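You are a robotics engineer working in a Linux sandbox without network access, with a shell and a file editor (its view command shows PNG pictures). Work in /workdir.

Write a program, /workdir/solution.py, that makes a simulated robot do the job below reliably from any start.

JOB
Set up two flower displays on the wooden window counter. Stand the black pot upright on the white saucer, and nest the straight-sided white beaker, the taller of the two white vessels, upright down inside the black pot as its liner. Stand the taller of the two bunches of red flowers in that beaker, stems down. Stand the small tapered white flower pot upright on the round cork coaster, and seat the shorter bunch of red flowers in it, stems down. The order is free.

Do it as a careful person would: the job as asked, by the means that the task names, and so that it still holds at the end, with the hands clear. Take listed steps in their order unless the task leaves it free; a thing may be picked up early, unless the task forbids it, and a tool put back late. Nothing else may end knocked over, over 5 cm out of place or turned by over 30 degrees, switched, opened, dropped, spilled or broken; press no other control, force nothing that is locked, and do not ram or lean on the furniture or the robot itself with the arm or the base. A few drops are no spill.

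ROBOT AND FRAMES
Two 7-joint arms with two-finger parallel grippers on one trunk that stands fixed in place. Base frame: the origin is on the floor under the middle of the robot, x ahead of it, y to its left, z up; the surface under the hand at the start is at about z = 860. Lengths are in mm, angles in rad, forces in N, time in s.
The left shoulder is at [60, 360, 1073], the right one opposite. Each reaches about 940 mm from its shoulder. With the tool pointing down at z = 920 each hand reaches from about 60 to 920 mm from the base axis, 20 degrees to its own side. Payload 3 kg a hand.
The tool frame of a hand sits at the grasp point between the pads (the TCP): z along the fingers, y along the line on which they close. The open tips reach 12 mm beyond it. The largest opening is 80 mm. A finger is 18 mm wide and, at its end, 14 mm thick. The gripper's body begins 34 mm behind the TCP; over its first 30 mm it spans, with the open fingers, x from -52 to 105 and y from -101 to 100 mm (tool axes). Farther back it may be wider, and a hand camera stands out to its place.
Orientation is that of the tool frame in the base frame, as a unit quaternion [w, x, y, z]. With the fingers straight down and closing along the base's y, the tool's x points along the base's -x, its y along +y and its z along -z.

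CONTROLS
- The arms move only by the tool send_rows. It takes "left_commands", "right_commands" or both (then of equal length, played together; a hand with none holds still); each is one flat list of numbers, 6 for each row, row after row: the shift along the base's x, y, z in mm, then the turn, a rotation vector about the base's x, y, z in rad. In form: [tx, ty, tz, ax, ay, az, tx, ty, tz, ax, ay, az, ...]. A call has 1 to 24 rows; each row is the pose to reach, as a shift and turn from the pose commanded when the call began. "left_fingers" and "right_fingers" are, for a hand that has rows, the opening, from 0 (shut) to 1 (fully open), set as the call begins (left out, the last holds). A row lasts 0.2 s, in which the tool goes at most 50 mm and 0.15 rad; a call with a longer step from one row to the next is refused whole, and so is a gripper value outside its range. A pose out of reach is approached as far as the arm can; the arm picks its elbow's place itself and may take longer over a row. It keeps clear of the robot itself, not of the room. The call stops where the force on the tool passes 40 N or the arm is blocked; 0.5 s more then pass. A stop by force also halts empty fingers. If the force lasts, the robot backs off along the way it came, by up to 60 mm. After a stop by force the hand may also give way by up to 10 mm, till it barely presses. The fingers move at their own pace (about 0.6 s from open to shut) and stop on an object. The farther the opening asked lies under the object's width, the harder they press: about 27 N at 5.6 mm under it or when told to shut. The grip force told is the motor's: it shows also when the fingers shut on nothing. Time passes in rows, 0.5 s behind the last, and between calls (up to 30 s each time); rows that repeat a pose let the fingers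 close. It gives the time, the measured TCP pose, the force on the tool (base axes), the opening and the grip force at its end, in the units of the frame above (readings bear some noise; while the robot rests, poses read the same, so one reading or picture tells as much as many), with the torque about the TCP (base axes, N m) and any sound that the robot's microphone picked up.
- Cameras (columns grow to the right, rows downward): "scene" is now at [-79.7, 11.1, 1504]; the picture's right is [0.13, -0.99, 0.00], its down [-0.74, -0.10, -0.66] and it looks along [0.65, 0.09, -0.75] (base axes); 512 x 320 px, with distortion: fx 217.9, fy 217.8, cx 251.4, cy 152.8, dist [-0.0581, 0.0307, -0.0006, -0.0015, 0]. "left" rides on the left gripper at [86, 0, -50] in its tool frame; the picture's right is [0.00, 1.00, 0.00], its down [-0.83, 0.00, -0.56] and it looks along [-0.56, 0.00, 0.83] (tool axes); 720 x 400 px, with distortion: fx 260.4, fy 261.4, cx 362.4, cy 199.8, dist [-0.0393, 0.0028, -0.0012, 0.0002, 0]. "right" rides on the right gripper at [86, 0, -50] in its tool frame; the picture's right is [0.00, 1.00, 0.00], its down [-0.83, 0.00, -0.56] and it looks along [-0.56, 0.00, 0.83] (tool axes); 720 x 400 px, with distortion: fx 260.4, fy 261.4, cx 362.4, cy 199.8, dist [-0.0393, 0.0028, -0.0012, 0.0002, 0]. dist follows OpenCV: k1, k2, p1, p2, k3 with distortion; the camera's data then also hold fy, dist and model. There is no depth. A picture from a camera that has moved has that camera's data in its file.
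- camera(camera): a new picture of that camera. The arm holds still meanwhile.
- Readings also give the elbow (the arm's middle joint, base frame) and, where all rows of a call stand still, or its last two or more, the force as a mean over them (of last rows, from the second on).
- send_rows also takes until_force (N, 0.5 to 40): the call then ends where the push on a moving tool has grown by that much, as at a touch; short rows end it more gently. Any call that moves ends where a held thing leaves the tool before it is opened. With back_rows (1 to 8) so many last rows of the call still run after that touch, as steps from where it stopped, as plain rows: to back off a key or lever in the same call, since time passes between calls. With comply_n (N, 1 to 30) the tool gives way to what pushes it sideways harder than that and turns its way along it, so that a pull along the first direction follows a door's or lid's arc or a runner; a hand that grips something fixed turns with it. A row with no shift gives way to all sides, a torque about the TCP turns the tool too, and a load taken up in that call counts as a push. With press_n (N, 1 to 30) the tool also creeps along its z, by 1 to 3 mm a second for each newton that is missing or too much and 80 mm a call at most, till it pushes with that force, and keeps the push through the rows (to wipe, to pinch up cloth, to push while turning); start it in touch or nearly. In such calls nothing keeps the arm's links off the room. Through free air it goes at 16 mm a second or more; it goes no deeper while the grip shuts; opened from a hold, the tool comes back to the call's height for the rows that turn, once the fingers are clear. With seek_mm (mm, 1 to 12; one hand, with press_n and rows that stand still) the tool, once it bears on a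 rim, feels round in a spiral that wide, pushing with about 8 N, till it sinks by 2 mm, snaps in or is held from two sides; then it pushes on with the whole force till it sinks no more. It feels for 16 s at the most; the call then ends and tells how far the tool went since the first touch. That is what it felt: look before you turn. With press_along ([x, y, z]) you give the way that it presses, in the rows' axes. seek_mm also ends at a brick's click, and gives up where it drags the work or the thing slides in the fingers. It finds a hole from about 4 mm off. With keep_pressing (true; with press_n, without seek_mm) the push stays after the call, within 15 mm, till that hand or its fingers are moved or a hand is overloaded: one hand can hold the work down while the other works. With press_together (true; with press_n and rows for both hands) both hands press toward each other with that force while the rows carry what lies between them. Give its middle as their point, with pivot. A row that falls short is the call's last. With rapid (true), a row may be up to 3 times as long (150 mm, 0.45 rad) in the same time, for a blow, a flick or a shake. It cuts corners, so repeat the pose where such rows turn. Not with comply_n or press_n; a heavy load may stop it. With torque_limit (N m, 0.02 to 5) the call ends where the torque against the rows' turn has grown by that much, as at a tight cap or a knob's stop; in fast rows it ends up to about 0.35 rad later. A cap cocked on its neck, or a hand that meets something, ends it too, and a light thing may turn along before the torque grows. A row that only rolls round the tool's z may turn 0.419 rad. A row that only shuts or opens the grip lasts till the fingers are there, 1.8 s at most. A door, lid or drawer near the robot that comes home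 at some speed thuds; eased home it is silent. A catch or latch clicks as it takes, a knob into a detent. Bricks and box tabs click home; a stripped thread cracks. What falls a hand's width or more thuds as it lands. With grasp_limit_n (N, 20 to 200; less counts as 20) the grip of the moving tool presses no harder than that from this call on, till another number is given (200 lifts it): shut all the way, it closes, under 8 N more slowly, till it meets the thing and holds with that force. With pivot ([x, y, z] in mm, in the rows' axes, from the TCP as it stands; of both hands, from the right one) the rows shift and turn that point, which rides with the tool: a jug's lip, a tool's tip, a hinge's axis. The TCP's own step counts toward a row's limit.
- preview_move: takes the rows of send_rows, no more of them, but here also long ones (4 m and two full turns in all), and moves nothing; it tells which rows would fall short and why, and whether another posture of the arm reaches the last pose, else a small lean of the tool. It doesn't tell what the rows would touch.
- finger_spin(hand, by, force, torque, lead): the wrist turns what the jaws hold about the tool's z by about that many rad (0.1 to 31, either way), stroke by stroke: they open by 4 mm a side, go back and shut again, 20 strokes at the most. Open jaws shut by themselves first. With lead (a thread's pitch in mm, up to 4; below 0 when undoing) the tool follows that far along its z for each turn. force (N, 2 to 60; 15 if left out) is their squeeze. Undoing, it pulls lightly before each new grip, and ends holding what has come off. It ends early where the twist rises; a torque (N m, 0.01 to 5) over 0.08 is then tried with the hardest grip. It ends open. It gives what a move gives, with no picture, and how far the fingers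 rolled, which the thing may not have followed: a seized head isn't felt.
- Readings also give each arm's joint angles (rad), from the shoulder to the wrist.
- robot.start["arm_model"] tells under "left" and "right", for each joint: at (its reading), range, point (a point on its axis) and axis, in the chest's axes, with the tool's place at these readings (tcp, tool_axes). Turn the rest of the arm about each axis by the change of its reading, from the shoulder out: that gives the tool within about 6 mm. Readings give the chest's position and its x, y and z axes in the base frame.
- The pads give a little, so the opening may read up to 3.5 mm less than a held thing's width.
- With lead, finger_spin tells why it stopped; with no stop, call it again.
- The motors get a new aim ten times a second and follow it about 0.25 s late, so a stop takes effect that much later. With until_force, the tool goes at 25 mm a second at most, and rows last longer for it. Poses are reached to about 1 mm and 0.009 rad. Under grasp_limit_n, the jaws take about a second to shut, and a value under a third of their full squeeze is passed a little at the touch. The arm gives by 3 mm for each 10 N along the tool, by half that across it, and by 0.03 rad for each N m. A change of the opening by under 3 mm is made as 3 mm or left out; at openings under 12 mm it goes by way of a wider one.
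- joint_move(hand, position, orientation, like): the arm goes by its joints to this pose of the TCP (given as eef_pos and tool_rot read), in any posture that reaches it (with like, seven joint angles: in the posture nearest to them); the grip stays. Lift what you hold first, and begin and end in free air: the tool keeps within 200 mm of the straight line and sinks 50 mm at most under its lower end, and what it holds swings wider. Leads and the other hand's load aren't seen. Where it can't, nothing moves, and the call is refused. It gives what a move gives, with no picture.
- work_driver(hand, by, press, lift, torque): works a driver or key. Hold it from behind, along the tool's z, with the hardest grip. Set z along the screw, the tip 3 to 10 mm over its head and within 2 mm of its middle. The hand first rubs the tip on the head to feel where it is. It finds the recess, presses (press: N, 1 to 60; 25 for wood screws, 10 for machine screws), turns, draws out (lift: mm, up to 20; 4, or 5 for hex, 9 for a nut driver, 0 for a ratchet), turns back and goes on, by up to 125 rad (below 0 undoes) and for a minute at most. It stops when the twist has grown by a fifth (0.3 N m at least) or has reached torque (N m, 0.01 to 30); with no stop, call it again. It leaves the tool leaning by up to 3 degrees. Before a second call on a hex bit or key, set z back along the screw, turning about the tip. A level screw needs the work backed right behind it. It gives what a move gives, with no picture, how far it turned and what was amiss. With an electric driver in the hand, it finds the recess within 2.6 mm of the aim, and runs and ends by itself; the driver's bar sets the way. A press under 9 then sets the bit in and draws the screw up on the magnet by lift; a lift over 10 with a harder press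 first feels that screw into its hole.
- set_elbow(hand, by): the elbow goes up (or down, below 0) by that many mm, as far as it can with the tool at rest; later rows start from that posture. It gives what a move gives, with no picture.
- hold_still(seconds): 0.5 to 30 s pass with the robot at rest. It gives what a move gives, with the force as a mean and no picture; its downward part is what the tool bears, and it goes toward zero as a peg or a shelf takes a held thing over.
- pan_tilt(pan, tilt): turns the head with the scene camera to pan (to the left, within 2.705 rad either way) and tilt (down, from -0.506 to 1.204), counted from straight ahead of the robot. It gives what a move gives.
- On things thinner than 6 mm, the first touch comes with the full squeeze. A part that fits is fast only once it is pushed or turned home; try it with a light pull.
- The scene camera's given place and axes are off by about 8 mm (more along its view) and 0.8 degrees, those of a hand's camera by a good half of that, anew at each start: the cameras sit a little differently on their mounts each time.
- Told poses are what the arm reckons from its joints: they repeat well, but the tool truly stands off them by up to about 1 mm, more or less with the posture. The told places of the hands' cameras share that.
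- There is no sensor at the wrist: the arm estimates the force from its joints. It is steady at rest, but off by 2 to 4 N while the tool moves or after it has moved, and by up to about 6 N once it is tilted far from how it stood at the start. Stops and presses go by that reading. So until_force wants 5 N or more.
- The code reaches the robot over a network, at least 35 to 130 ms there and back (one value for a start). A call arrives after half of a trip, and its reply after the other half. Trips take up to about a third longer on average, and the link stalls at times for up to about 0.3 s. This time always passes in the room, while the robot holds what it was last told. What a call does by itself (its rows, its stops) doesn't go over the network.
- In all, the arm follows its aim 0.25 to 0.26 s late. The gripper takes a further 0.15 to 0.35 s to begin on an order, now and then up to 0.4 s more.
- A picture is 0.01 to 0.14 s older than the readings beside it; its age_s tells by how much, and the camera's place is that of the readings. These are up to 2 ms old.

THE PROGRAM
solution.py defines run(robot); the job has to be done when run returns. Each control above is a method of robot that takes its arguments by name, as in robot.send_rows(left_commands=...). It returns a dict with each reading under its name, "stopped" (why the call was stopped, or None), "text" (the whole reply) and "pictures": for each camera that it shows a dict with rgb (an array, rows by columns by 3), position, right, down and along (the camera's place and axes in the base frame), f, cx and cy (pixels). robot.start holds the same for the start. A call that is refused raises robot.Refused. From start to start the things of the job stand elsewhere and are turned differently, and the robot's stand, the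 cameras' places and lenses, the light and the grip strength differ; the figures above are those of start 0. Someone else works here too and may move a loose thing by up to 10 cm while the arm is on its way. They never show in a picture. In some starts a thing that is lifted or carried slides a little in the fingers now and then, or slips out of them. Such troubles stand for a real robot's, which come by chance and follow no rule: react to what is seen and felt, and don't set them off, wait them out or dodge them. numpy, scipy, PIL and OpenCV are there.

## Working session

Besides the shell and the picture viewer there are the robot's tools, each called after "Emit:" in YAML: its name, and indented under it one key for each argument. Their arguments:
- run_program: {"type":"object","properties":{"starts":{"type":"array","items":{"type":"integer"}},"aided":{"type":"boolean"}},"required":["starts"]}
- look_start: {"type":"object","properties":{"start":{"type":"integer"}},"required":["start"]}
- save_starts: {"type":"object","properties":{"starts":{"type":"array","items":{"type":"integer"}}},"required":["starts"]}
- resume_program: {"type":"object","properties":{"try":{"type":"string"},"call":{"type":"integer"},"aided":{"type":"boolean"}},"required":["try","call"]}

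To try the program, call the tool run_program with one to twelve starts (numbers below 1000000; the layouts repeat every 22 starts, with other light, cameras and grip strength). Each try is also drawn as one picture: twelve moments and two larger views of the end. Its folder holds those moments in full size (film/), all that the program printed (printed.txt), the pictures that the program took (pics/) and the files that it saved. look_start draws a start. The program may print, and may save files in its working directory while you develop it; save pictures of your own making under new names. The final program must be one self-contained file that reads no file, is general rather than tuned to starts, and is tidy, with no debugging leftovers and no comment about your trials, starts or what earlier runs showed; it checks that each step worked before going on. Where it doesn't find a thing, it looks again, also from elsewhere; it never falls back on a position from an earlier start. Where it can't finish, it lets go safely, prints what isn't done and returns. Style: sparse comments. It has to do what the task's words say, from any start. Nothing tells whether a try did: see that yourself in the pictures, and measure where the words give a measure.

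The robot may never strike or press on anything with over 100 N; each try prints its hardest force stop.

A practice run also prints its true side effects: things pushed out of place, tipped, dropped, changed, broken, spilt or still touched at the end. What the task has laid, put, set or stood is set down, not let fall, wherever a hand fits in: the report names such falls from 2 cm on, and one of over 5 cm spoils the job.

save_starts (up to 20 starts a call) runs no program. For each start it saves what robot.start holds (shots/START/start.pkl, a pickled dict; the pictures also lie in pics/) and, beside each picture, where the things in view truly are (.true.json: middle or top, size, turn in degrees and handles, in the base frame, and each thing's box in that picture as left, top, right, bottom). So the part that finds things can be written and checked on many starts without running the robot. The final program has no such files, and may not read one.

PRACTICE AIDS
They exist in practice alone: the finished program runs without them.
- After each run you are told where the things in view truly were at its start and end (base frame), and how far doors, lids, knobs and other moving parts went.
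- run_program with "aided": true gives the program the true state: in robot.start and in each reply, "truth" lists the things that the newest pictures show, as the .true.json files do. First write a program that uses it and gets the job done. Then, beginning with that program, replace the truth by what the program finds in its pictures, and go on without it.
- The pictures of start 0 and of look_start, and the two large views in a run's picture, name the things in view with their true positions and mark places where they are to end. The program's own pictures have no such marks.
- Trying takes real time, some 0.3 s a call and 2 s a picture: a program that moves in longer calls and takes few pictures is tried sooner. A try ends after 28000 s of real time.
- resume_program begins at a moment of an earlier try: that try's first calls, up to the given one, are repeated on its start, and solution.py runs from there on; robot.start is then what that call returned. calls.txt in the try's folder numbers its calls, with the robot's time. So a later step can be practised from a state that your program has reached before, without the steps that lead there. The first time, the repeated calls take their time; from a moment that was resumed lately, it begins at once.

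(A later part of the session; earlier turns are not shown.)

```bash
cd /workdir && cat dev/src/c_vision.py
```

```text
# ---------------------------------------------------------------- seeing

COARSE = 3
WORKSPACE = grid(650, 0, 700, 10)
WORKSPACE = WORKSPACE[np.abs(WORKSPACE[:, 0] - 650) < 480]


def ramp(value, zero, one):
    return np.clip((value - zero) / (one - zero), 0, 1)


def colour_maps(rgb):
    """For each colour: how like it a pixel is, and a measure that falls by 1 or more across its clear edges."""
    r, g, b = cv2.split(np.log(cv2.GaussianBlur(rgb.astype(np.float32), (0, 0), 0.7) + 8))
    rg, gb = r - g, g - b
    maps = {
        "white": (ramp(rg, 0.34, 0.22) * ramp(gb, 0.28, 0.18) * ramp(g, 4.0, 4.4), (2 * b - 1.5 * r) / 0.3),
        "cork": (ramp(gb - rg, -0.06, 0.03) * ramp(gb, 0.14, 0.22) * ramp(rg, 0.03, 0.1) * ramp(g, 4.2, 4.6),
                 (gb - rg + 0.3 * g) / 0.15),
        "black": (ramp(r, 4.95, 4.5) * ramp(rg - gb, 0.5, 0.3), -r / 0.4),
        "green": (ramp(gb - rg, 0.08, 0.24) * ramp(rg, 0.4, 0.2), (gb - rg) / 0.25),
        "red": (ramp(rg - gb, 0.25, 0.45), (rg - gb) / 0.35),
    }
    return {colour: cv2.merge(pair) for colour, pair in maps.items()}


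def sample(image, uv, outside=0):
    flat = uv.reshape(len(uv), -1, 2).astype(np.float32)
    values = cv2.remap(image, flat, None, cv2.INTER_LINEAR, borderValue=outside)
    return values.reshape(uv.shape[:-1] + image.shape[2:])


class Camera:
    """How a camera truly sits on its mount: a shift and a turn from its given place, in its own axes."""

    def __init__(self, shift, turn):
        self.error = np.zeros(6)
        self.sigma = np.repeat([shift, turn], 3)


class View:
    def __init__(self, camera, picture, robot_balls):
        self.camera, self.picture = camera, picture
        self.given = camera_axes(picture)
        self.maps = colour_maps(picture["rgb"])
        self.aim()
        rows, columns = picture["rgb"].shape[:2]
        self.robot_depth = np.full((rows // COARSE, columns // COARSE), 1e4, np.float32)
        centres, radii = robot_balls
        uv, depth = self.project(centres)
        for i in np.argsort(-depth):
            far = norm(centres[i] - self.eye)
            if depth[i] > 0.4 * far and far > radii[i] + 12:
                size = picture["f"] * radii[i] / depth[i] * np.sqrt(far / depth[i])
                cv2.circle(self.robot_depth, tuple(int(a) for a in uv[i] / COARSE), int(size / COARSE + 1), depth[i], -1)

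    def aim(self):
        self.eye = self.picture["position"] + self.given @ self.camera.error[:3]
        self.axes = self.given @ from_rotvec(self.camera.error[3:])

    def project(self, points):
        p = self.picture
        local = (points - self.eye) @ self.axes
        depth = np.maximum(local[..., 2], 0.3 * norm(local) + 1e-6)
        x, y = local[..., 0] / depth, local[..., 1] / depth
        k1, k2, p1, p2, k3 = p["dist"]
        r2 = np.minimum(x * x + y * y, 3)
        gain = 1 + r2 * (k1 + r2 * (k2 + r2 * k3))
        u = x * gain + 2 * p1 * x * y + p2 * (r2 + 2 * x * x)
        v = y * gain + 2 * p2 * x * y + p1 * (r2 + 2 * y * y)
        return np.stack([p["f"] * u + p["cx"], p["fy"] * v + p["cy"]], -1), local[..., 2]

    def depth_map(self, things):
        """How far off the robot and these things are at each pixel; vessels are open at the top."""
        quads = []
        for thing in things:
            for part in thing.parts:
                uv, depth = self.project(thing.pos + part.points(16).reshape(-1, 16, 3) @ thing.rot.T)
                grid = np.dstack([uv / COARSE, depth])
                beside = np.roll(grid, 1, 1)
                quads.extend(np.stack([grid[:-1], beside[:-1], beside[1:], grid[1:]], 2).reshape(-1, 4, 3))
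        image = np.full_like(self.robot_depth, 1e4)
        for quad in sorted(quads, key=lambda quad: -quad[:, 2].max()):
            if quad[:, 2].min() > 10:
                cv2.fillConvexPoly(image, quad[:, :2].round().astype(np.int32), quad[:, 2].max())
        return cv2.erode(np.minimum(image, self.robot_depth), None)

    def outlines(self, thing, pos, rot, depth_map, count):
        """The outline of each part at each of these poses, as points in space and in the picture."""
        ways = level(np.arange(count) * TURN / count)[:, :2]
        every = np.arange(len(pos))[:, None]
        found, head = [], None
        for part in reversed(thing.parts):
            corners = pos[:, None] + part.points(count * 2 // 3) @ inverse(rot)
            uv, depth = self.project(corners)
            extent = uv @ ways.T
            hull = np.dstack([uv, depth, corners])[every, extent.argmax(1)]
            edges = np.roll(hull, -1, 1) - hull
            lengths = norm(edges[..., :2]) + 1e-9
            ends = lengths.cumsum(1)
            at = ends[:, -1:] * (np.arange(count) + 0.5) / count
            i = (ends[:, None] < at[..., None]).sum(2)
            points = hull[every, i] + edges[every, i] * (1 - (ends[every, i] - at) / lengths[every, i])[..., None]
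            uv, depth = points[..., :2], points[..., 2]
            scale = self.picture["f"] / np.maximum(depth, 20)
            seen = (sample(depth_map, (uv - 1) / COARSE, -1e6) > depth - 3) & (depth > 25)
            if head is None:
                head = extent.max(1)
            else:
                seen &= (uv @ ways.T - head[:, None]).max(2) > 3 * scale
            found.append((part, points[..., 3:], uv, unit(edges[every, i][..., 1::-1]) * [1, -1], scale, seen))
        return found


def likeness(thing, pos, rot, views, depth_maps, slack):
    """How well the thing's outline shows at each pose (0 to 1), and in how many whole views it should show."""
    total, weight = np.zeros(len(pos)), np.zeros(len(pos))
    for view, depth_map in zip(views, depth_maps):
        for part, _, uv, normal, scale, seen in view.outlines(thing, pos, rot, depth_map, 24):
            reach = normal * np.hypot(1.6, np.hypot(slack, part.fuzz) * scale)[..., None]
            inside, outside = sample(view.maps[part.colour], uv - reach), sample(view.maps[part.colour], uv + reach)
            worth = seen * np.minimum(1, scale / 0.5) / 24 / len(thing.parts)
            total += (worth * inside[..., 0] * np.clip(inside[..., 1] - outside[..., 1], 0, 1)).sum(1)
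            weight += worth.sum(1)
    return total / np.maximum(weight, 1e-6), weight


def edge_rows(view, thing, depth_map, reach):
    """Finds the thing's edges near its outline: their offsets and weights, and the slopes by thing and camera."""
    rows = []
    for part, *outline in view.outlines(thing, thing.pos[None], thing.rot[None], depth_map, 60):
        points, uv, normal, scale, seen = (a[0] for a in outline)
        points, uv, normal, scale = points[seen], uv[seen], normal[seen], scale[seen]
        if len(points) < 4:
            continue
        step = max(0.5, 0.3 * part.fuzz * scale.mean())
        span = np.hypot(2.0, np.hypot(reach, 1.5 * part.fuzz) * scale.mean())
        offsets = np.arange(-int(span / step) - 6, int(span / step) + 7) * step
        tangent = normal[:, ::-1] * [1, -1] * max(1, 1.5 * scale.mean())
        lines = uv[:, None] + normal[:, None] * offsets[:, None]
        profile = np.mean([sample(view.maps[part.colour], lines + k * tangent[:, None]) for k in (-1, 0, 1)], 0)
        fall = profile[:, 3:-7, 1] - profile[:, 7:-3, 1]
        like = profile[:, :-10, 0] * (1 - 0.7 * profile[:, 10:, 0])
        offsets = offsets[5:-5]
        strength = like * np.maximum(fall, 0) ** 0.5 * np.exp(-0.5 * (offsets / span) ** 2)
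        near = np.abs(offsets - offsets[strength.argmax(1), None]) < 2.5 * step
        mass = near * np.maximum(fall, 0) ** 2 + 1e-12
        offset = (mass * offsets).sum(1) / mass.sum(1)
        weight = ramp(strength.max(1), 0.15, 0.6)

        slope = np.stack([((view.project(points + 0.1 * axis)[0] - view.project(points)[0]) * normal).sum(1) / 0.1
                          for axis in (X, Y, Z)], 1)
        by_thing = np.c_[slope, np.cross(points - thing.pos, slope)]
        by_camera = -np.c_[slope @ view.given, np.cross(points - view.eye, slope) @ view.given]
        noise = np.hypot(0.5, part.fuzz * scale)
        rows.append(np.c_[offset / noise, weight, by_thing / noise[:, None], by_camera / noise[:, None]])
    return np.concatenate(rows) if rows else np.zeros((0, 14))


def fit(freedom, views, world, reaches, cameras=()):
    """Moves things, and the mounts of these cameras, till the outlines lie on the edges in the views.

    `freedom` gives for each thing the covariance of the shift and turn that it may take.
    """
    unknowns = [*freedom, *cameras]
    slot = {item: slice(6 * i, 6 * i + 6) for i, item in enumerate(unknowns)}
    stiffness = block_diag(*[np.linalg.inv(c) for c in freedom.values()], *[np.diag(c.sigma ** -2) for c in cameras])
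    moved = np.concatenate([np.zeros(6)] * len(freedom) + [camera.error for camera in cameras])
    depth_maps = {(view, thing): view.depth_map([t for t in world if t is not thing])
                  for view in views for thing in freedom}
    for reach in reaches:
        found = []
        for (view, thing), depth_map in depth_maps.items():
            rows = edge_rows(view, thing, depth_map, reach)
            slopes = np.zeros((len(rows), len(moved)))
            slopes[:, slot[thing]] = rows[:, 2:8]
            if view.camera in slot:
                slopes[:, slot[view.camera]] = rows[:, 8:]
            found.append(np.c_[rows[:, :2], slopes])
        found = np.concatenate(found)
        offset, weight, slopes = found[:, 0], found[:, 1], found[:, 2:]
        change = np.zeros(len(moved))
        for spread in (reach, reach / 2, 1.5, 1.5):
            pull = slopes.T * 0.2 * weight / (1 + ((offset - slopes @ change) / max(spread, 1.5)) ** 2)
            change = np.linalg.solve(pull @ slopes + stiffness, pull @ offset - stiffness @ moved)
        moved += change
        for thing in freedom:
            thing.pos = thing.pos + change[slot[thing]][:3]
            thing.rot = from_rotvec(change[slot[thing]][3:]) @ thing.rot
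        for camera in cameras:
            camera.error = moved[slot[camera]].copy()
        for view in views:
            view.aim()


def freedom(shifts, turns, axes=np.eye(3), lever=np.zeros(3)):
    """The covariance of a thing's pose that may shift along and turn about these axes, `lever` from their origin."""
    frame = block_diag(axes, axes)
    frame[:3, 3:] = np.cross(axes.T, lever).T
    return frame @ np.diag(np.square([*shifts, *turns])) @ frame.T


def resting_freedom(thing):
    yaw = 1e-3 if thing.round else 0.25
    if thing.lean > 0.6:
        return freedom((15, 15, 1.5), (0.04, 0.04, 0.3))
    if thing.pos[2] < TABLE + 2 or thing.round:
        return freedom((20, 20, 0.05), (1e-3, 1e-3, yaw))
    return freedom((2, 2, 1), (0.1, 0.1, yaw))


def resting_poses(thing, spots, lying):
    """The ways in which the thing could rest on the counter with its main part over these spots, or on its host."""
    if lying:
        tilts = spin(0, np.linspace(1.15, 1.6, 46))
        low = (thing.points() @ inverse(tilts))[..., 2].min(1)
        best = (tilts[:, 2, 2] * thing.height / 2 - low).argmin()
        rot = spin(2, np.arange(20) * TURN / 20) @ tilts[best]
        offset = -rot[:, :, 2] * [1, 1, 0] * thing.parts[-1].rings[[0, -1], 0].mean() - low[best] * Z
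    else:
        rot = spin(2, [0.0] if thing.round else np.arange(4) * TURN / 8)
        offset = np.zeros((len(rot), 3))
    pos, rots = (spots[:, None] + offset).reshape(-1, 3), np.tile(rot, (len(spots), 1, 1))
    if not lying and thing.host and thing.host.pos is not None:
        if not thing.round:
            leans = from_rotvec(np.r_[[0 * Z], 0.17 * level(np.arange(8) * TURN / 8)])
            rot = (leans[:, None] @ rot).reshape(-1, 3, 3)
        pos, rots = np.r_[pos, np.tile(thing.goal, (len(rot), 1))], np.r_[rots, rot]
    return pos, rots


class Eyes:
    CLEAR, FAINT, VISIBLE = 0.62, 0.42, 0.12

    def __init__(self, hands, planner):
        self.hands, self.planner = hands, planner
        self.cameras = {"scene": Camera(6, 0.01), "left": Camera(3, 0.006), "right": Camera(3, 0.006)}
        self.slack = 8.0

    def view(self, name, picture=None):
        picture = picture or self.hands.call("camera", camera=name)["pictures"][name]
        balls = zip(*(self.hands.balls(arm) for arm in self.planner.arms))
        return View(self.cameras[name], picture, [np.concatenate(both) for both in balls])

    def shows(self, thing, views):
        depth_maps = [view.depth_map(self.planner.known([thing])) for view in views]
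        like, weight = likeness(thing, thing.pos[None], thing.rot[None], views, depth_maps, self.slack)
        return like[0], weight[0]

    def settle(self, thing, views):
        """Fits the thing as it would rest and, if that shows badly, as it might hang on something."""
        fit({thing: resting_freedom(thing)}, views, self.planner.known(), (9, 6, 4, 3))
        shown, pose = self.shows(thing, views), (thing.pos, thing.rot)
        if 0.2 < shown[0] < self.CLEAR and thing.host and len(views) > 1:
            fit({thing: freedom((10, 10, 10), (0.3, 0.3, 0.3))}, views, self.planner.known(), (12, 9, 6, 4, 3))
            loose = self.shows(thing, views)
            if loose[0] > max(self.CLEAR, shown[0] + 0.2):
                return loose
            thing.pos, thing.rot = pose
        return shown

    def search(self, thing, views, spots, may_lie=True):
        """Looks for the thing at these spots and on its host; tells whether it was found."""
        others = self.planner.known([thing])
        depth_maps = [view.depth_map(others) for view in views]
        for other in others:
            if other.host and thing.host:
                spots = spots[norm((spots - other.middle)[:, :2]) > other.radius * 0.8]
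        part, best = thing.parts[-1], (self.FAINT, thing.pos, thing.rot)
        for lying in (False, True)[:1 + bool(may_lie and thing.host)]:
            height = thing.radius * 0.8 if lying else part.rings[[0, -1], 0].mean()
            probes = spots[:, None] + height * Z + 0.6 * thing.radius * np.array([0 * X, X, -X, Y, -Y])
            colour = np.array([sample(view.maps[part.colour], view.project(probes)[0])[..., 0].mean(1) for view in views])
            order = np.argsort(-colour.sum(0))[:300 if lying else 900]
            pos, rot = resting_poses(thing, spots[order[colour[:, order].max(0) > 0.15]], lying)
            if not len(pos):
                continue
            like, weight = likeness(thing, pos, rot, views, depth_maps, max(5, self.slack))
            worth = like * weight / (weight + 0.3)
            for _ in range(3):
                i = worth.argmax()
                if worth[i] < 0.2:
                    break
                thing.pos, thing.rot = pos[i], rot[i]
                like, weight = self.settle(thing, views)
                score = like * min(1, weight / 0.3) - 0.06 * lying
                best = max(best, (score, thing.pos, thing.rot), key=lambda found: found[0])
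                worth[(norm(pos - pos[i]) < 18) & (rot[:, :, 2] @ rot[i, :, 2] > 0.9)] = 0
        score, thing.pos, thing.rot = best
        return score > self.FAINT

    def locate(self, thing, views):
        """Updates the thing's pose: True if it is seen at or near its place, None if that is hidden, else False."""
        pose = thing.pos, thing.rot
        like, weight = self.settle(thing, views)
        if like > self.CLEAR and weight > self.VISIBLE:
            return True
        thing.pos, thing.rot = pose
        return self.search(thing, views, grid(*thing.middle[:2], 176, 8)) if weight > self.VISIBLE else None

    def glance(self, views):
        """Follows things that are plainly gone from their places; tells whether there were any."""
        gone = False
        for thing in self.planner.known([self.hands.held]):
            like, weight = self.shows(thing, views)
            if like < 0.2 and weight > 0.5:
                before = thing.middle
                gone |= self.search(thing, views, grid(*before[:2], 176, 8)) and norm(thing.middle - before) > 12
        return gone

    def refit_held(self, views):
        """The held thing can shift and turn only between the pads."""
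        thing, (pos, rot) = self.hands.held, self.hands.tool(self.hands.holder)
        free = freedom((4, 1.2, 4), (0.025, 0.1, 0.025), rot, thing.pos - pos)
        fit({thing: free}, views, self.planner.known(), (12, 9, 6, 4, 3, 3))
        self.hands.hold(self.hands.holder, thing)

    def find_all(self, views):
        """Finds the things afresh, and with them the true mounts of the cameras."""
        things = self.planner.things
        for thing in things:
            thing.pos = None
        for thing in sorted(things, key=lambda thing: -thing.radius if thing.round else 1 / thing.radius):
            self.search(thing, views, WORKSPACE, may_lie=False)
        for _ in range(2 if self.planner.known() else 0):
            known = self.planner.known()
            fit({thing: resting_freedom(thing) for thing in known}, views, known, (14, 9, 6, 4, 3, 3),
                list(self.cameras.values()))
            self.sort_vessels(views)

    def sort_vessels(self, views):
        """Tells the two white vessels apart by which way round their shapes fit better."""
        pair = [thing for thing in self.planner.known() if thing.host and thing.parts[0].colour == "white"]
        if len(pair) == 2:
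            tried = []
            for places in ([t.pos for t in pair], [t.pos for t in pair[::-1]]):
                pair[0].pos, pair[1].pos = places
                fit({thing: resting_freedom(thing) for thing in pair}, views, self.planner.known(), (9, 6, 4, 3))
                tried.append((sum(likeness(t, t.pos[None], t.rot[None], views, [v.robot_depth for v in views], 0)[0][0]
                                  for t in pair), [t.pos for t in pair]))
            pair[0].pos, pair[1].pos = max(tried, key=lambda way: way[0])[1]
```

```bash
cd /workdir && cat dev/src/d_motion.py dev/src/e_job.py
```

```text
# ---------------------------------------------------------------- moving

class Hands:
    """The robot's controls, with the readings, the commanded poses and the held thing kept up to date."""

    def __init__(self, robot, planner):
        self.robot, self.planner = robot, planner
        self.state = dict(robot.start)
        self.aim = {arm: self.tool(arm) for arm in planner.arms}
        self.held, self.holder, self.in_hand = None, None, None

    def call(self, control, **args):
        try:
            reply = getattr(self.robot, control)(**args)
        except self.robot.Refused as refusal:
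            raise Failed(f"{control} was refused: {refusal}") from None
        self.state.update(reply)
        if self.held:
            pos, rot = self.tool(self.holder)
            self.held.pos, self.held.rot = pos + rot @ self.in_hand[0], rot @ self.in_hand[1]
        return reply

    def joints(self, arm):
        return np.array(self.state[arm.side + "_joint angles"], float)

    def opening(self, arm):
        return self.state[arm.side + "_gripper_width"]

    def tool(self, arm):
        return tool_pose(self.state, arm.side)

    def balls(self, arm):
        centres, radii = arm.balls(self.joints(arm), self.opening(arm))
        return centres[0], radii

    def hold(self, arm, thing):
        pos, rot = self.tool(arm)
        self.held, self.holder, self.in_hand = thing, arm, ((thing.pos - pos) @ rot, rot.T @ thing.rot)

    def fingers(self, arm, opening):
        self.call("send_rows", **{arm.side + "_commands": [0.0] * 6, arm.side + "_fingers": opening / 80})

    def line(self, arm, pos, rot=None, step=12.0, force=None):
        """Move the tool straight to the pose; returns why it stopped on the way, or None."""
        start, start_rot = self.aim[arm]
        rot = start_rot if rot is None else rot
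        move = np.r_[pos - start, to_rotvec(rot @ start_rot.T)]
        count = int(max(norm(move[:3]) / step, norm(move[3:]) / 0.07)) + 1
        guard = {"until_force": force} if force else {}
        for done in range(0, count, 24):
            rows = np.arange(1, min(24, count - done) + 1)[:, None] * move / count
            stopped = self.call("send_rows", **{arm.side + "_commands": rows.ravel().tolist()}, **guard)["stopped"]
            if stopped:
                self.aim[arm] = self.tool(arm)
                return stopped
        self.aim[arm] = (pos, rot)
        if norm(self.tool(arm)[0] - pos) > 6:
            self.aim[arm] = self.tool(arm)
            return "it fell short"
        return None

    def shift(self, arm, by, **how):
        return self.line(arm, self.aim[arm][0] + by, **how)

    def route(self, arm, goal):
        other = self.planner.other[arm]
        self.planner.avoid(other, [self.joints(other)])
        held = self.held if arm is self.holder else None
        return self.planner.route(arm, self.joints(arm), goal, self.opening(arm), held)

    def follow(self, arm, route):
        q = self.joints(arm)
        for waypoint in route:
            for q in np.linspace(q, waypoint, int(np.ceil((np.abs(waypoint - q).max() - 0.04) / 0.8)) + 1)[1:]:
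                pos, rot = (a[0] for a in arm.tool(q))
                quat = np.roll(Rotation.from_matrix(rot).as_quat(), 1)
                stopped = self.call("joint_move", hand=arm.side, position=pos.tolist(), orientation=quat.tolist(),
                                    like=q.tolist())["stopped"]
                self.aim[arm] = self.tool(arm) if stopped else (pos, rot)
                if stopped:
                    raise Failed(stopped)

    def go(self, arm, *goals):
        """Move by the joints to the first of these postures to which there is a free way."""
        route = next(filter(None, (self.route(arm, goal) for goal in goals)), None)
        if route is None:
            raise Failed(f"no free way for the {arm.side} arm")
        self.follow(arm, route)


# ---------------------------------------------------------------- the job

class Job:
    def __init__(self, robot):
        self.start = robot.start
        self.arms = [Arm(robot.start, side) for side in ("left", "right")]
        self.things = make_things()
        self.planner = Planner(self.arms, self.things)
        self.hands = Hands(robot, self.planner)
        self.eyes = Eyes(self.hands, self.planner)
        self.plan = None
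        for arm in self.arms:
            for q in (PARKED, self.hands.joints(arm)):
                centres, radii = arm.rough_balls(q)
                self.planner.widen_fence(centres[0, radii < 70], 100)

    def park(self, arm):
        self.hands.go(arm, PARKED)

    def overlook(self, arm, point, views, distances):
        """Adds a view down on the point from this hand's camera, unlike the views so far, if the arm can get there."""
        def dislike(sight, right):
            return sum(3 * np.exp(-norm(sight[:, -1] - view.eye) / 150)
                       + 1.5 * (view.camera is self.eyes.cameras[arm.side]) * np.maximum(0, right @ view.axes[:, 0]) ** 3
                       for view in views)

        other = self.planner.other[arm]
        self.park(other)
        self.planner.avoid(other, [PARKED])
        postures = self.planner.viewpoints(arm, point, self.hands.joints(arm), (1.0, 0.8, 1.25), distances, dislike)
        try:
            self.hands.go(arm, *postures[:4])
        except Failed:
            return
        views.append(self.eyes.view(arm.side))

    def survey(self):
        eyes, planner = self.eyes, self.planner
        views = [eyes.view(name, picture) for name, picture in self.start["pictures"].items()]
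        for arm in self.arms:
            self.park(arm)
        for pan in (None, 0.5, -0.5, 0.0):
            if pan is not None:
                self.hands.call("pan_tilt", pan=pan, tilt=0.75)
            views.append(eyes.view("scene"))
            eyes.find_all(views)
            if len(planner.known()) == len(self.things) and not pan:
                break
        places = [thing.pos for thing in planner.known()] or [np.array([550, 0, TABLE])]
        planner.widen_fence(places, 175)
        for arm in self.arms:
            for _ in range(4):
                self.overlook(arm, np.mean(places, 0) + 30 * Z, views, (440, 380, 500))
        eyes.slack = 4.0
        eyes.find_all(views)
        eyes.slack = 1.5
        if len(planner.known()) < 3:
            raise Failed("the things weren't found")
        planner.widen_fence([thing.pos for thing in planner.known()], 175)
        planner.counter = np.array([thing.pos[:2] for thing in planner.known()])

    def review(self, point):
        """Looks at everything anew, most closely round the point; what isn't found counts as lost."""
        near, far = sorted(self.arms, key=lambda arm: norm(arm.shoulder - point))
        views, missing = [], []
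        for count, arm in enumerate((near, near, far, far, near)):
            self.overlook(arm, point + 30 * Z, views, (340, 420) if count < 2 else (420, 500))
            if count == 1:
                views.append(self.eyes.view("scene"))
            if count > 0:
                missing = self.check_all(views)
                if not missing:
                    break
        for thing in missing:
            thing.pos = None
        self.planner.widen_fence([thing.middle for thing in self.planner.known()] or [point], 100)

    def check_all(self, views):
        """Updates the things' poses and returns those that aren't found. A thing seen in place vouches for its hosts."""
        vouched = set()
        for thing in self.planner.known()[::-1]:
            like, weight = self.eyes.shows(thing, views)
            if thing.seated and (thing in vouched or like > Eyes.CLEAR and weight > Eyes.VISIBLE):
                vouched.add(thing.host)
        return [thing for thing in self.things if thing not in vouched
                and (thing.pos is None or self.eyes.locate(thing, views) is False)
                and not self.eyes.search(thing, views, WORKSPACE)]

    def check_grip(self, stopped=None):
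        plan = self.plan
        if not plan.grip.width[0] < self.hands.opening(plan.arm) < plan.grip.width[1]:
            raise Failed(f"the {plan.thing.name} isn't in the hand")
        if stopped:
            raise Failed(stopped)

    def take(self):
        plan, hands, eyes = self.plan, self.hands, self.eyes
        arm, grip, thing = plan.arm, plan.grip, plan.thing
        planned_pos, planned_rot = thing.pos + thing.rot @ grip.pos, thing.rot
        self.park(self.planner.other[arm])
        hands.fingers(arm, grip.free)
        hands.go(arm, plan.approach[0])
        for look in range(5):
            before = thing.middle
            views = [eyes.view(arm.side)]
            if not eyes.locate(thing, views):
                views.append(eyes.view("scene"))
                if not eyes.locate(thing, views):
                    raise Failed(f"the {thing.name} isn't seen at its place")
            rot = swing(planned_rot[:, 2], thing.rot[:, 2]) @ planned_rot
            pos = thing.pos + rot @ grip.pos
            if eyes.glance(views) or norm(pos - planned_pos) > 12 or norm(to_rotvec(thing.rot @ planned_rot.T)) > 0.3:
                raise Failed("things have moved")
            if look > 0 and norm(thing.middle - before) < 2:
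                break
            hands.line(arm, pos + rot @ grip.back, rot @ grip.rot)
        else:
            raise Failed(f"the {thing.name} doesn't keep still")

        self.planner.failed_grasps.append((arm, pos, rot @ grip.rot))
        stopped = hands.line(arm, pos, rot @ grip.rot, step=4, force=9)
        like, weight = eyes.shows(thing, [eyes.view(arm.side)])
        if norm(hands.tool(arm)[0] - pos) > 5 or (like < 0.15 and weight > 0.3):
            hands.shift(arm, rot @ grip.back, step=6)
            raise Failed(stopped or f"the {thing.name} isn't between the fingers")
        hands.fingers(arm, grip.tight)
        hands.hold(arm, thing)
        self.check_grip()
        lift = np.diff(arm.tool(plan.lift[[0, -1]])[0], axis=0)[0]
        self.check_grip(hands.shift(arm, lift, step=8))
        self.planner.failed_grasps.pop()

    def post_watcher(self):
        """Sets the free hand's camera to watch the set-down along the line on which the fingers close."""
        plan, planner = self.plan, self.planner
        arm, watcher = plan.arm, planner.other[plan.arm]
        centres, radii = arm.rough_balls(plan.descent[0])
        body = norm(centres[0] - arm.tool(plan.descent[0])[0]) > 50
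        closing = arm.tool(plan.descent[0])[1][0, :, 1]

        def dislike(sight, right):
            gap = (norm(sight[:, :, None] - centres[0, body]) - radii[body]).min((1, 2))
            return (np.maximum(0, 12 - gap) / 8) ** 2 + 3 * (right @ closing) ** 2

        planner.avoid(arm, [plan.descent[0], plan.descent[-1], plan.retreat[-1]])
        point = (plan.goal + 3 * plan.thing.pos) / 4
        postures = planner.viewpoints(watcher, point, self.hands.joints(watcher), (0.5, 0.35, 0.7),
                                      (230, 290, 360, 440), dislike)
        try:
            self.hands.go(watcher, *postures[:4])
        except Failed:
            self.park(watcher)
        return watcher.side

    def replan_set_down(self, to_host):
        """Plans the set-down anew for the thing as it now sits in the hand: on its host, else on the counter."""
        plan, planner = self.plan, self.planner
        arm, thing = plan.arm, plan.thing
        self.park(planner.other[arm])
        planner.avoid(planner.other[arm], [PARKED])
        pos, rot = self.hands.tool(arm)
        grip = replace(plan.grip, pos=(pos - thing.pos) @ thing.rot, rot=thing.rot.T @ rot)
        goals = [(thing.host, thing.goal)] if to_host else []
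        for host, goal in goals + [(None, spot) for spot in planner.free_spots(thing)]:
            drop = planner.set_down(arm, thing, grip, goal, self.hands.joints(arm))
            if drop:
                self.plan = Plan(thing, host, arm, grip, plan.approach, plan.lift, *drop)
                return
        raise Failed(f"there is no way to set the {thing.name} down")

    def line_up(self, cameras):
        """Stands the held thing upright over its goal, by sight; False if that takes a new plan."""
        plan, hands, eyes = self.plan, self.hands, self.eyes
        arm, thing = plan.arm, plan.thing
        hover, hover_rot = (a[0] for a in arm.tool(plan.descent[0]))
        for look in range(4):
            views = [eyes.view(name) for name in cameras]
            self.check_grip()
            eyes.glance(views)
            if plan.host:
                if eyes.locate(plan.host, views) is False or not plan.host.done:
                    raise Failed(f"the {plan.host.name} isn't at its place")
                plan.goal = thing.goal
            eyes.refit_held(views)
            pos, rot = hands.tool(arm)
            upright = swing(thing.rot[:, 2], Z) if thing.lean > 0.03 else np.eye(3)
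            aim = plan.goal + upright @ (pos - thing.pos)
            aim[2] = max(hover[2], aim[2] + 15)
            if norm(aim - hover) > 18 or norm(to_rotvec(upright @ rot @ hover_rot.T)) > 0.16:
                return False
            settled = look > 0 and norm((plan.goal - thing.pos)[:2]) < 2.5
            self.check_grip(hands.line(arm, hands.aim[arm][0] + aim - pos, upright @ hands.aim[arm][1], step=6))
            if settled:
                break
        return True

    def lower(self):
        """Lowers the held thing till it touches; False if it does so too early, and then it is raised again."""
        plan, hands = self.plan, self.hands
        arm, thing = plan.arm, plan.thing
        top, short = hands.aim[arm][0], plan.grip.short * bool(plan.host)
        if not hands.shift(arm, (plan.goal[2] + short + 14 - thing.pos[2]) * Z, step=3, force=8):
            hands.shift(arm, -(short + 20) * Z, step=2, force=6)
        self.check_grip()
        if thing.pos[2] - plan.goal[2] > short + 8:
            self.check_grip(hands.line(arm, top, step=6))
            return False
        if short:
            hands.shift(arm, 2 * Z)
        return True

    def let_go(self):
        plan, hands = self.plan, self.hands
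        hands.held = None
        hands.fingers(plan.arm, plan.grip.free)
        hands.shift(plan.arm, hands.aim[plan.arm][1] @ plan.grip.rot.T @ plan.grip.back, step=5, force=15)

    def put(self):
        cameras = None
        for attempt in range(6):
            if cameras is None:
                self.hands.go(self.plan.arm, self.plan.descent[0])
                self.check_grip()
                cameras = [self.plan.arm.side, self.post_watcher()]
            lined_up = self.line_up(cameras)
            if lined_up and self.lower():
                break
            if not lined_up or attempt == 2:
                self.replan_set_down(self.plan.host and attempt < 2)
                cameras = None
        else:
            raise Failed(f"the {self.plan.thing.name} couldn't be set down")
        plan, thing = self.plan, self.plan.thing
        self.let_go()
        thing.pos, thing.rot = np.r_[thing.pos[:2], plan.goal[2]], swing(thing.rot[:, 2], Z) @ thing.rot
        seen = self.eyes.locate(thing, [self.eyes.view(name) for name in cameras])
        if not seen or (plan.host and not thing.seated):
            raise Failed(f"the {thing.name} isn't seen standing in its place")

    def free_hand(self):
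        """After a failure: sets down what is still held, and draws the hand up and away."""
        plan, hands = self.plan, self.hands
        if not hands.held:
            return
        if plan.grip.width[0] < hands.opening(plan.arm) < plan.grip.width[1]:
            try:
                self.replan_set_down(False)
                hands.go(plan.arm, self.plan.descent[0])
            except Failed as failure:
                print("Setting it down where it is:", failure)
            hands.shift(plan.arm, (TABLE - 6 - plan.thing.pos[2]) * Z, step=3, force=7)
        self.let_go()
        plan.thing.pos = np.r_[plan.thing.pos[:2], TABLE]
        plan.thing.rot = swing(plan.thing.rot[:, 2], Z) @ plan.thing.rot

    def work(self):
        self.survey()
        doubt, idle = None, 0
        for _ in range(30):
            try:
                self.free_hand()
                if doubt is not None:
                    self.review(doubt)
                    doubt = None
                self.plan = self.planner.next_carry()
                if self.plan:
                    idle, doubt = 0, self.plan.thing.pos
                    self.take()
                    self.put()
                    doubt = None
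                    continue
                self.review(np.r_[self.planner.counter.mean(0), TABLE])
                idle += 1
                if idle > 2 or all(thing.done for thing in self.things):
                    return
            except Failed as failure:
                print("Looking again:", failure)
                if self.plan and self.plan.thing.pos is not None:
                    doubt = np.r_[self.plan.thing.middle[:2], TABLE]

    def finish(self):
        for action in (self.free_hand, *(lambda arm=arm: self.park(arm) for arm in self.arms)):
            try:
                action()
            except Failed as failure:
                print("While clearing the hands:", failure)
        undone = [f"{thing.name} on the {thing.host.name}" for thing in self.things if thing.host and not thing.done]
        print("Not done: " + "; ".join(undone) if undone else "Both flower displays are set up.")


def run(robot):
    job = Job(robot)
    try:
        job.work()
    except Failed as failure:
        print("Giving up:", failure)
    job.finish()
```

```bash
cd /workdir && cat dev/src/b_plan.py; cat dev/spy.py
```

```text
# ---------------------------------------------------------------- planning

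WIDE, TIGHT = 11.0, 6.0
TRUNK = np.array([(-110, 0, z, 90) for z in (900, 1050, 1200, 1350, 1500)], float)
PARKED = np.array([0.0, -0.85, 0.0, 2.05, 0.0, 1.9, 0.0])


def joint_line(a, b):
    return np.linspace(a, b, int(np.abs(b - a).max() / 0.035) + 2)


@dataclass
class Plan:
    """One carry: the joint paths down to the grasp, up from it, down to the goal and away from it."""
    thing: Thing
    host: Thing
    arm: Arm
    grip: Grip
    approach: np.ndarray
    lift: np.ndarray
    cost: float
    goal: np.ndarray
    descent: np.ndarray
    retreat: np.ndarray


class Planner:
    def __init__(self, arms, things):
        self.arms, self.things = arms, things
        self.other = dict(zip(arms, arms[::-1]))
        self.outward = level(np.arange(16) * TURN / 16)
        self.fence = np.full(16, -np.inf)
        self.counter = None
        self.margin = TIGHT
        self.avoided = {}
        self.failed_grasps = []
        self.known_plans = {}
        self.random = np.random.default_rng(0)

    def known(self, but=()):
        return [thing for thing in self.things if thing.pos is not None and thing not in but]

    def widen_fence(self, points, beyond):
        """The arms stay within a fence round these points, tight on the side of the window."""
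        reach = (np.array(points) @ self.outward.T).max(0) + beyond + 250 * np.maximum(0, self.outward[:, 1] + 0.3)
        reach[self.outward[:, 0] < -0.1] += 200
        self.fence = np.maximum(self.fence, reach)

    def avoid(self, arm, postures):
        """Have the other arm keep clear of the trunk and of this arm in these postures."""
        centres, radii = arm.rough_balls(np.array(postures))
        self.avoided[self.other[arm]] = (np.r_[centres.reshape(-1, 3), TRUNK[:, :3]],
                                         np.r_[np.tile(radii, len(centres)), TRUNK[:, 3]])

    def leeway(self, arm, q):
        """The clearance of each posture from the fence, the trunk and the other arm."""
        (centres, radii), (spots, sizes) = arm.rough_balls(q), self.avoided[arm]
        apart = (centres ** 2).sum(-1)[..., None] + (spots ** 2).sum(-1) - 2 * centres @ spots.T
        gap = (np.sqrt(np.maximum(apart, 0)) - sizes).min(-1) - 30
        return (np.minimum(gap, (self.fence - centres @ self.outward.T).min(-1)) - radii).min(-1)

    def room(self, centres, radii, skip=()):
        """The least clearance of each set of balls from the counter and the things."""
        gap = np.where(centres[..., 0] < 120, 500, centres[..., 2] - TABLE + 4)
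        for thing in self.known(skip):
            gap = np.minimum(gap, thing.distance(centres))
        return (gap - radii).min(-1)

    def hand_room(self, pos, rot, opening, touched=(), skip=()):
        """As `room`, for the hand; its fingers may touch, and its body may come close to, the things `touched`."""
        gap = self.room(*hand_balls(pos, rot, opening), skip=(*touched, *skip))
        centres, radii = hand_balls(pos, rot)
        for thing in touched:
            gap = np.minimum(gap, np.where((thing.distance(centres) - radii).min(-1) > 0.5, np.inf, 0))
        return gap

    def arm_room(self, arm, q, opening, touched=(), skip=()):
        return np.minimum(self.room(*arm.link_balls(q), skip=skip),
                          self.hand_room(*arm.tool(q), opening, touched, skip))

    def ranked(self, arm, pos, rot, opening, touched=(), skip=(), near=None):
        """The best postures for each of these tool poses, as (cost, pose index, joint angles)."""
        gap = self.hand_room(pos, rot, opening, touched, skip)
        usable = np.flatnonzero(gap > self.margin)
        index, q = arm.postures(pos[usable], rot[usable])
        if not len(q):
            return []
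        index = usable[index]
        gap = np.min([gap[index], self.room(*arm.link_balls(q), skip=skip), self.leeway(arm, q)], 0)
        cost = arm.strain(q) + (np.maximum(0, 35 - gap) / 16) ** 2
        if near is not None:
            cost += 0.12 * ((q - near) ** 2).sum(1)
        order = np.argsort(cost)
        order = order[gap[order] > self.margin]
        first = np.unique(2 * index[order] + (q[order, 4] > 0), return_index=True)[1]
        return [(cost[i], index[i], q[i]) for i in order[np.sort(first)]]

    def clear_move(self, arm, q, shift, opening, touched=(), skip=()):
        path = arm.follow(q, arm.tool(q)[0][0] + shift)
        if path is None or self.leeway(arm, path).min() < 0:
            return None
        return path if self.arm_room(arm, path, opening, touched, skip).min() > self.margin - 1 else None

    def stack(self, point):
        return [thing for thing in self.known() if norm((thing.pos - point)[:2]) < thing.radius * 0.7]

    def set_down(self, arm, thing, grip, goal, near):
        """The best way to stand the held thing at the goal: (cost, goal, descent, retreat), or None."""
        touched = [t for t in self.stack(goal) if t is not thing]
        foot = goal + grip.short * Z * bool(touched)
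        rise = max([40] + [t.pos[2] + t.height + 22 - foot[2] for t in touched])
        yaws = spin(2, np.arange(24) * TURN / 24)
        options = self.ranked(arm, foot + yaws @ grip.pos, yaws @ grip.rot, grip.free, touched, [thing], near)
        for cost, i, q in options[:10]:
            up = self.clear_move(arm, q, rise * Z, grip.free, touched, [thing])
            away = None if up is None else self.clear_move(arm, q, yaws[i] @ grip.back, grip.free, touched, [thing])
            if away is not None:
                return cost, goal, up[::-1], away
        return None

    def carry(self, thing, spot=None):
        """The cheapest plan to take the thing to its host, or to a spot on the counter; None if there is none."""
        under = [t for t in self.stack(thing.pos) if t is not thing]
        if any(t.host is thing and t.seated for t in self.things):
            return None
        host, goal = (thing.host, thing.goal) if spot is None else (None, spot)
        choices = grips(thing, host is not None)
        pos = thing.pos + np.array([g.pos for g in choices]) @ thing.rot.T
        rot = thing.rot @ np.array([g.rot for g in choices])
        picks = []
        for arm in self.arms:
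            extra = np.array([g.cost for g in choices])
            for failed_arm, failed_pos, failed_rot in self.failed_grasps:
                extra += 2.5 * (failed_arm is arm) * (norm(pos - failed_pos) < 40) * ((rot * failed_rot).sum((1, 2)) > 2.7)
            for free in {g.free for g in choices}:
                picks += [(cost + extra[i], arm, choices[i], q)
                          for cost, i, q in self.ranked(arm, pos, rot, free, [thing, *under]) if choices[i].free == free]
        picks.sort(key=lambda pick: pick[0])
        rise = max([45] + [t.pos[2] + t.height + 22 - thing.pos[2] for t in under])
        best = None
        for count, (cost, arm, grip, q) in enumerate(picks[:250]):
            if best and (cost > best.cost - 0.3 or count > 40):
                break
            away = self.clear_move(arm, q, thing.rot @ grip.back, grip.free, [thing, *under])
            lift = None if away is None else self.clear_move(arm, q, rise * Z, grip.free, under, [thing])
            drop = None if lift is None else self.set_down(arm, thing, grip, goal, q)
            if drop and (not best or cost + drop[0] < best.cost):
                best = Plan(thing, host, arm, grip, away[::-1], lift, cost + drop[0], *drop[1:])
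        return best

    def free_spots(self, thing):
        """Three roomy spots on the counter that lie well within reach."""
        spots = grid(*self.counter.mean(0), 500, 20)
        spots = spots[Delaunay(self.counter).find_simplex(spots[:, :2]) >= 0]
        gap = np.min([norm((spots - t.middle)[:, :2]) - t.radius - 30 * (t.host is None) for t in self.known([thing])], 0)
        far = np.min([norm((spots - arm.shoulder)[:, :2]) for arm in self.arms], 0)
        worth = np.minimum(gap, 170) - 0.4 * np.maximum(0, np.abs(far - 620) - 100) - 1e3 * (gap < thing.radius)
        chosen = []
        while len(chosen) < 3 and worth.max() > -500:
            chosen.append(spots[worth.argmax()])
            worth[norm(spots - chosen[-1]) < 100] = -1e3
        return chosen

    def remembered(self, thing, spot):
        key = (thing, self.margin, None if spot is None else tuple(spot), *(tuple(t.pos) for t in self.known()))
        if key not in self.known_plans and len(self.known_plans) < 150:
            self.known_plans[key] = self.carry(thing, spot)
        return self.known_plans.get(key)

    def sequence(self, wanted, aside):
        """Carries that bring the wanted things to their goals; those in `aside` may first stop on the counter."""
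        moves = [(thing, None) for thing in wanted if thing.host.done and not thing.done]
        if not moves:
            return []
        for thing, spot in moves + [(thing, spot) for thing in aside for spot in self.free_spots(thing)]:
            plan = self.remembered(thing, spot)
            if plan:
                before = thing.pos, thing.rot
                thing.pos, thing.rot = plan.goal, plan.arm.tool(plan.descent[-1])[1][0] @ plan.grip.rot.T
                rest = self.sequence(wanted, [t for t in aside if t is not thing])
                thing.pos, thing.rot = before
                if rest is not None:
                    return [plan] + rest
        return None

    def next_carry(self):
        """The first carry of a sequence that finishes the job, else any carry that furthers it, else None."""
        for arm in self.arms:
            self.avoid(arm, [PARKED])
        self.known_plans = {}
        wanted = [thing for thing in self.known() if thing.host and not thing.done]
        for self.margin, count in ((WIDE, 0), (WIDE, 1), (TIGHT, 0), (TIGHT, 1), (TIGHT, 2)):
            placed = {key[0] for key, plan in self.known_plans.items() if plan and plan.host}
            stuck = [thing for thing in wanted if thing not in placed][:1] or wanted
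            nearest = sorted(wanted, key=lambda thing: norm(thing.pos - stuck[0].pos))
            for aside in combinations(nearest[:2] if self.margin == WIDE else nearest, count):
                plans = self.sequence(wanted, aside)
                if plans:
                    self.margin = TIGHT
                    return plans[0]
        return next(filter(None, (self.carry(thing) for thing in wanted if thing.host.done)), None)

    def route(self, arm, start, goal, opening, held=None):
        """Joint waypoints from start to goal along which the arm and the held thing stay clear, or None."""
        ends, end_rots = arm.tool(np.array([start, goal]))
        skip = [held] if held else []
        load = (held.pos + held.points(12) @ held.rot.T - ends[0]) @ end_rots[0] if held else np.zeros((1, 3))

        def gaps(q):
            pos, rot = arm.tool(q)
            return np.stack([self.arm_room(arm, q, opening, skip=skip), self.leeway(arm, q),
                             self.room(pos[:, None] + load @ inverse(rot), 0.0, skip)], -1)

        spare = gaps(np.array([start, goal]))
        spare -= 0.25 * np.abs(spare) + 1

        def free(a, b):
            q = joint_line(a, b)
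            need = (spare + 0.15 * norm(arm.tool(q)[0][:, None] - ends)[..., None]).min(1)
            return (gaps(q) > np.minimum(need, (24, 5, 30))).all()

        def raised(q, pos):
            paths = [[q]]
            for rise in (45, 100, 170, 250):
                inward = unit((arm.shoulder - pos) * [1, 1, 0]) * rise
                for shift in (rise * Z, rise * Z + inward / 2, inward):
                    path = arm.follow(q, pos + shift)
                    if path is not None and free(q, path[-1]):
                        paths.append([q, path[-1]])
                        break
            return paths

        def shortened(path):
            if len(path) == 1:
                return []
            reached = next((i for i in range(len(path) - 1, 1, -1) if free(path[0], path[i])), 1)
            return [path[reached]] + shortened(path[reached:])

        if free(start, goal):
            return [goal]
        trees = raised(start, ends[0]), raised(goal, ends[1])
        for i, j in sorted(np.ndindex(*map(len, trees)), key=lambda pair: (max(pair), sum(pair))):
            if free(trees[0][i][-1], trees[1][j][-1]):
                return shortened(trees[0][i] + trees[1][j][::-1])
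        for trial in range(1500):
            mine, theirs = trees[trial % 2], trees[1 - trial % 2]
            aim = self.random.dirichlet((1, 1, 0.5)) @ [start, goal, PARKED] + self.random.normal(0, 0.5, 7)
            path = min(mine, key=lambda path: norm(path[-1] - aim))
            q = path[-1] + unit(aim - path[-1]) * self.random.uniform(0.15, 0.9)
            if arm.slack(q).min() > 0.15 and q[3] > 0.6 and free(path[-1], q):
                mine.append(path + [q])
                other = min(theirs, key=lambda path: norm(path[-1] - q))
                if free(q, other[-1]):
                    whole = mine[-1] + other[::-1]
                    return shortened(whole[::-1] if trial % 2 else whole)
        return None

    def viewpoints(self, arm, point, near, slopes, distances, dislike):
        """Postures from which the hand's camera sees the point, the best first."""
        heading, slope, far, sign = (a.ravel() for a in np.meshgrid(
            np.arange(16) * TURN / 16, slopes, distances, (1, -1), indexing="ij"))
        along = level(heading) * np.cos(slope)[:, None] - Z * np.sin(slope)[:, None]
        right = level(heading + np.pi / 2) * sign[:, None]
        rot = np.stack([right, np.cross(along, right), along], -1) @ arm.camera_axes.T
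        eye = point - along * far[:, None]
        pos = eye - rot @ arm.camera_pos
        sight = point - along[:, None] * np.linspace(50, far, 16).T[..., None]
        hiding = [t.distance(sight).min(1) for t in self.known() if norm((t.pos - point)[:2]) > 45]
        extra = (np.maximum(0, 30 - np.min(hiding, 0, initial=100)) / 15) ** 2 + dislike(sight, right)
        extra += 4 * (slope - slopes[0]) ** 2 + np.abs(far - distances[0]) / 80
        extra += (np.maximum(0, 70 - self.hand_room(pos, rot, 80)) / 15) ** 2
        options = [(cost + extra[i], q) for cost, i, q in self.ranked(arm, pos, rot, 80, near=near)]
        return [q for _, q in sorted(options, key=lambda option: option[0])]


# ---- development harness: logs estimates against the truth
import sys,pickle,time as _time; sys.path.insert(0,'/workdir/dev')
import base as _base
_run=run
def run(robot):
    NM={'pot':'black pot','small':'small pot','tall':'tall bunch','short':'short bunch'}
    sys.stdout=open('log.txt','w',buffering=1)
    np.set_printoptions(precision=1,suppress=True,linewidth=170)
    if 'arm_model' not in robot.start or len(robot.start.get('pictures',{}))<3:
        robot.start['pictures']={c:robot.camera(camera=c)['pictures'][c] for c in('scene','left','right')}
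        robot.start.setdefault('arm_model',pickle.load(open('/workdir/shots/0/start.pkl','rb'))['arm_model'])
    TR={}; J=[None]; rec=[]; t00=_time.time()
    def truth(r,c=''):
        for n,t in _base.things(r.get('truth') or []).items():
            n=NM.get(n,n); held=J[0] and J[0].hands.held
            if n in TR and not(held and held.name==n) and norm(np.subtract(t['centre'],TR[n]['centre']))>11:
                print('   !!MOVED',n,TR[n]['centre'],t['centre'],'tilt',t['tilt'],c,r['clock'])
            TR[n]=t
    truth(robot.start)
    def err(t):
        if t.pos is None: return 'none'
        if t.name not in TR: return str(t.middle)
        T=TR[t.name]; s='%s lean %.0f/%.0f'%(t.middle-T['centre'],np.degrees(t.lean),T['tilt'])
        if not t.round and t.lean<.5: s+=' yaw %.0f'%((np.degrees(np.arctan2(t.rot[1,0],t.rot[0,0]))-T['yaw']+90)%180-90)
        return s
    def wrap(cls,name,after):
        f=getattr(cls,name)
        def g(self,*a,**k):
            t0=_time.time(); r=f(self,*a,**k); after(self,r,_time.time()-t0,*a,**k); return r
        setattr(cls,name,g)
    wrap(Job,'__init__',lambda s,r,dt,*a:J.__setitem__(0,s))
    def called(s,r,dt,c,**k):
        truth(r,c)
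        if r.get('stopped') and 'as much as was asked' not in r['stopped']: print('   !!STOP',c,r['stopped'][:140])
        if 'hook' in globals(): hook(J[0],c,k,r)
    wrap(Hands,'call',called)
    def viewed(s,v,dt,name,picture=None):
        p=dict(v.picture); p['rgb']=cv2.imencode('.png',p['rgb'])[1]; h=s.hands
        rec.append(dict(name=name,pic=p,truth=dict(TR),state={k:x for k,x in h.state.items() if k not in('pictures','truth')},held=h.held and h.held.name,
            est={t.name:(t.pos,t.rot) for t in s.planner.things},cams={n:c.error for n,c in s.cameras.items()}))
        v.index=len(rec)-1
    wrap(Eyes,'view',viewed)
    idx=lambda views:[v.index for v in views]
    wrap(Eyes,'find_all',lambda s,r,dt,views:print('find_all %d views %.0fs'%(len(views),dt),*['\n     %-11s %s %s'%(t.name,err(t),t.pos is not None and '%.2f(%.1f)'%s.shows(t,views)) for t in s.planner.things],'\n    ',[c.error*[1,1,1,57,57,57] for c in s.cameras.values()]))
    wrap(Eyes,'locate',lambda s,r,dt,t,views:print('    locate',t.name,r,err(t),'%.2f(%.1f)'%s.shows(t,views),idx(views)))
    wrap(Eyes,'search',lambda s,r,dt,t,views,spots,may_lie=True:may_lie and print('    !search',t.name,r,err(t),len(spots),'%.0fs'%dt,idx(views)))
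    wrap(Eyes,'refit_held',lambda s,r,dt,views:print('    held',s.hands.held.name,err(s.hands.held),*['%.2f(%.1f)'%s.shows(s.hands.held,[v]) for v in views],idx(views)))
    wrap(Planner,'next_carry',lambda s,p,dt:print('PLAN',p and '%s -> %s %s cost %.1f lean %.0f'%(p.thing.name,p.host.name if p.host else p.goal,p.arm.side,p.cost,np.degrees(np.arccos(-p.grip.rot[2,2]))),'%.0fs'%dt,'clock',J[0].hands.state['clock']))
    wrap(Job,'take',lambda s,r,dt:print('    taken w',s.hands.opening(s.plan.arm),err(s.plan.thing)))
    wrap(Job,'lower',lambda s,r,dt:print('    lowered',r,'above %.1f'%(s.plan.thing.pos[2]-s.plan.goal[2]),err(s.plan.thing)))
    wrap(Job,'replan_set_down',lambda s,r,dt,*a:print('    !replanned',s.plan.goal))
    wrap(Job,'review',lambda s,r,dt,*a:print('  reviewed %.0fs'%dt))
    try: _run(robot)
    finally:
        print('END real %.0fs'%(_time.time()-t00),{n:(t['centre'],t['tilt']) for n,t in TR.items()})
        pickle.dump(rec,open('rec.pkl','wb'))
```

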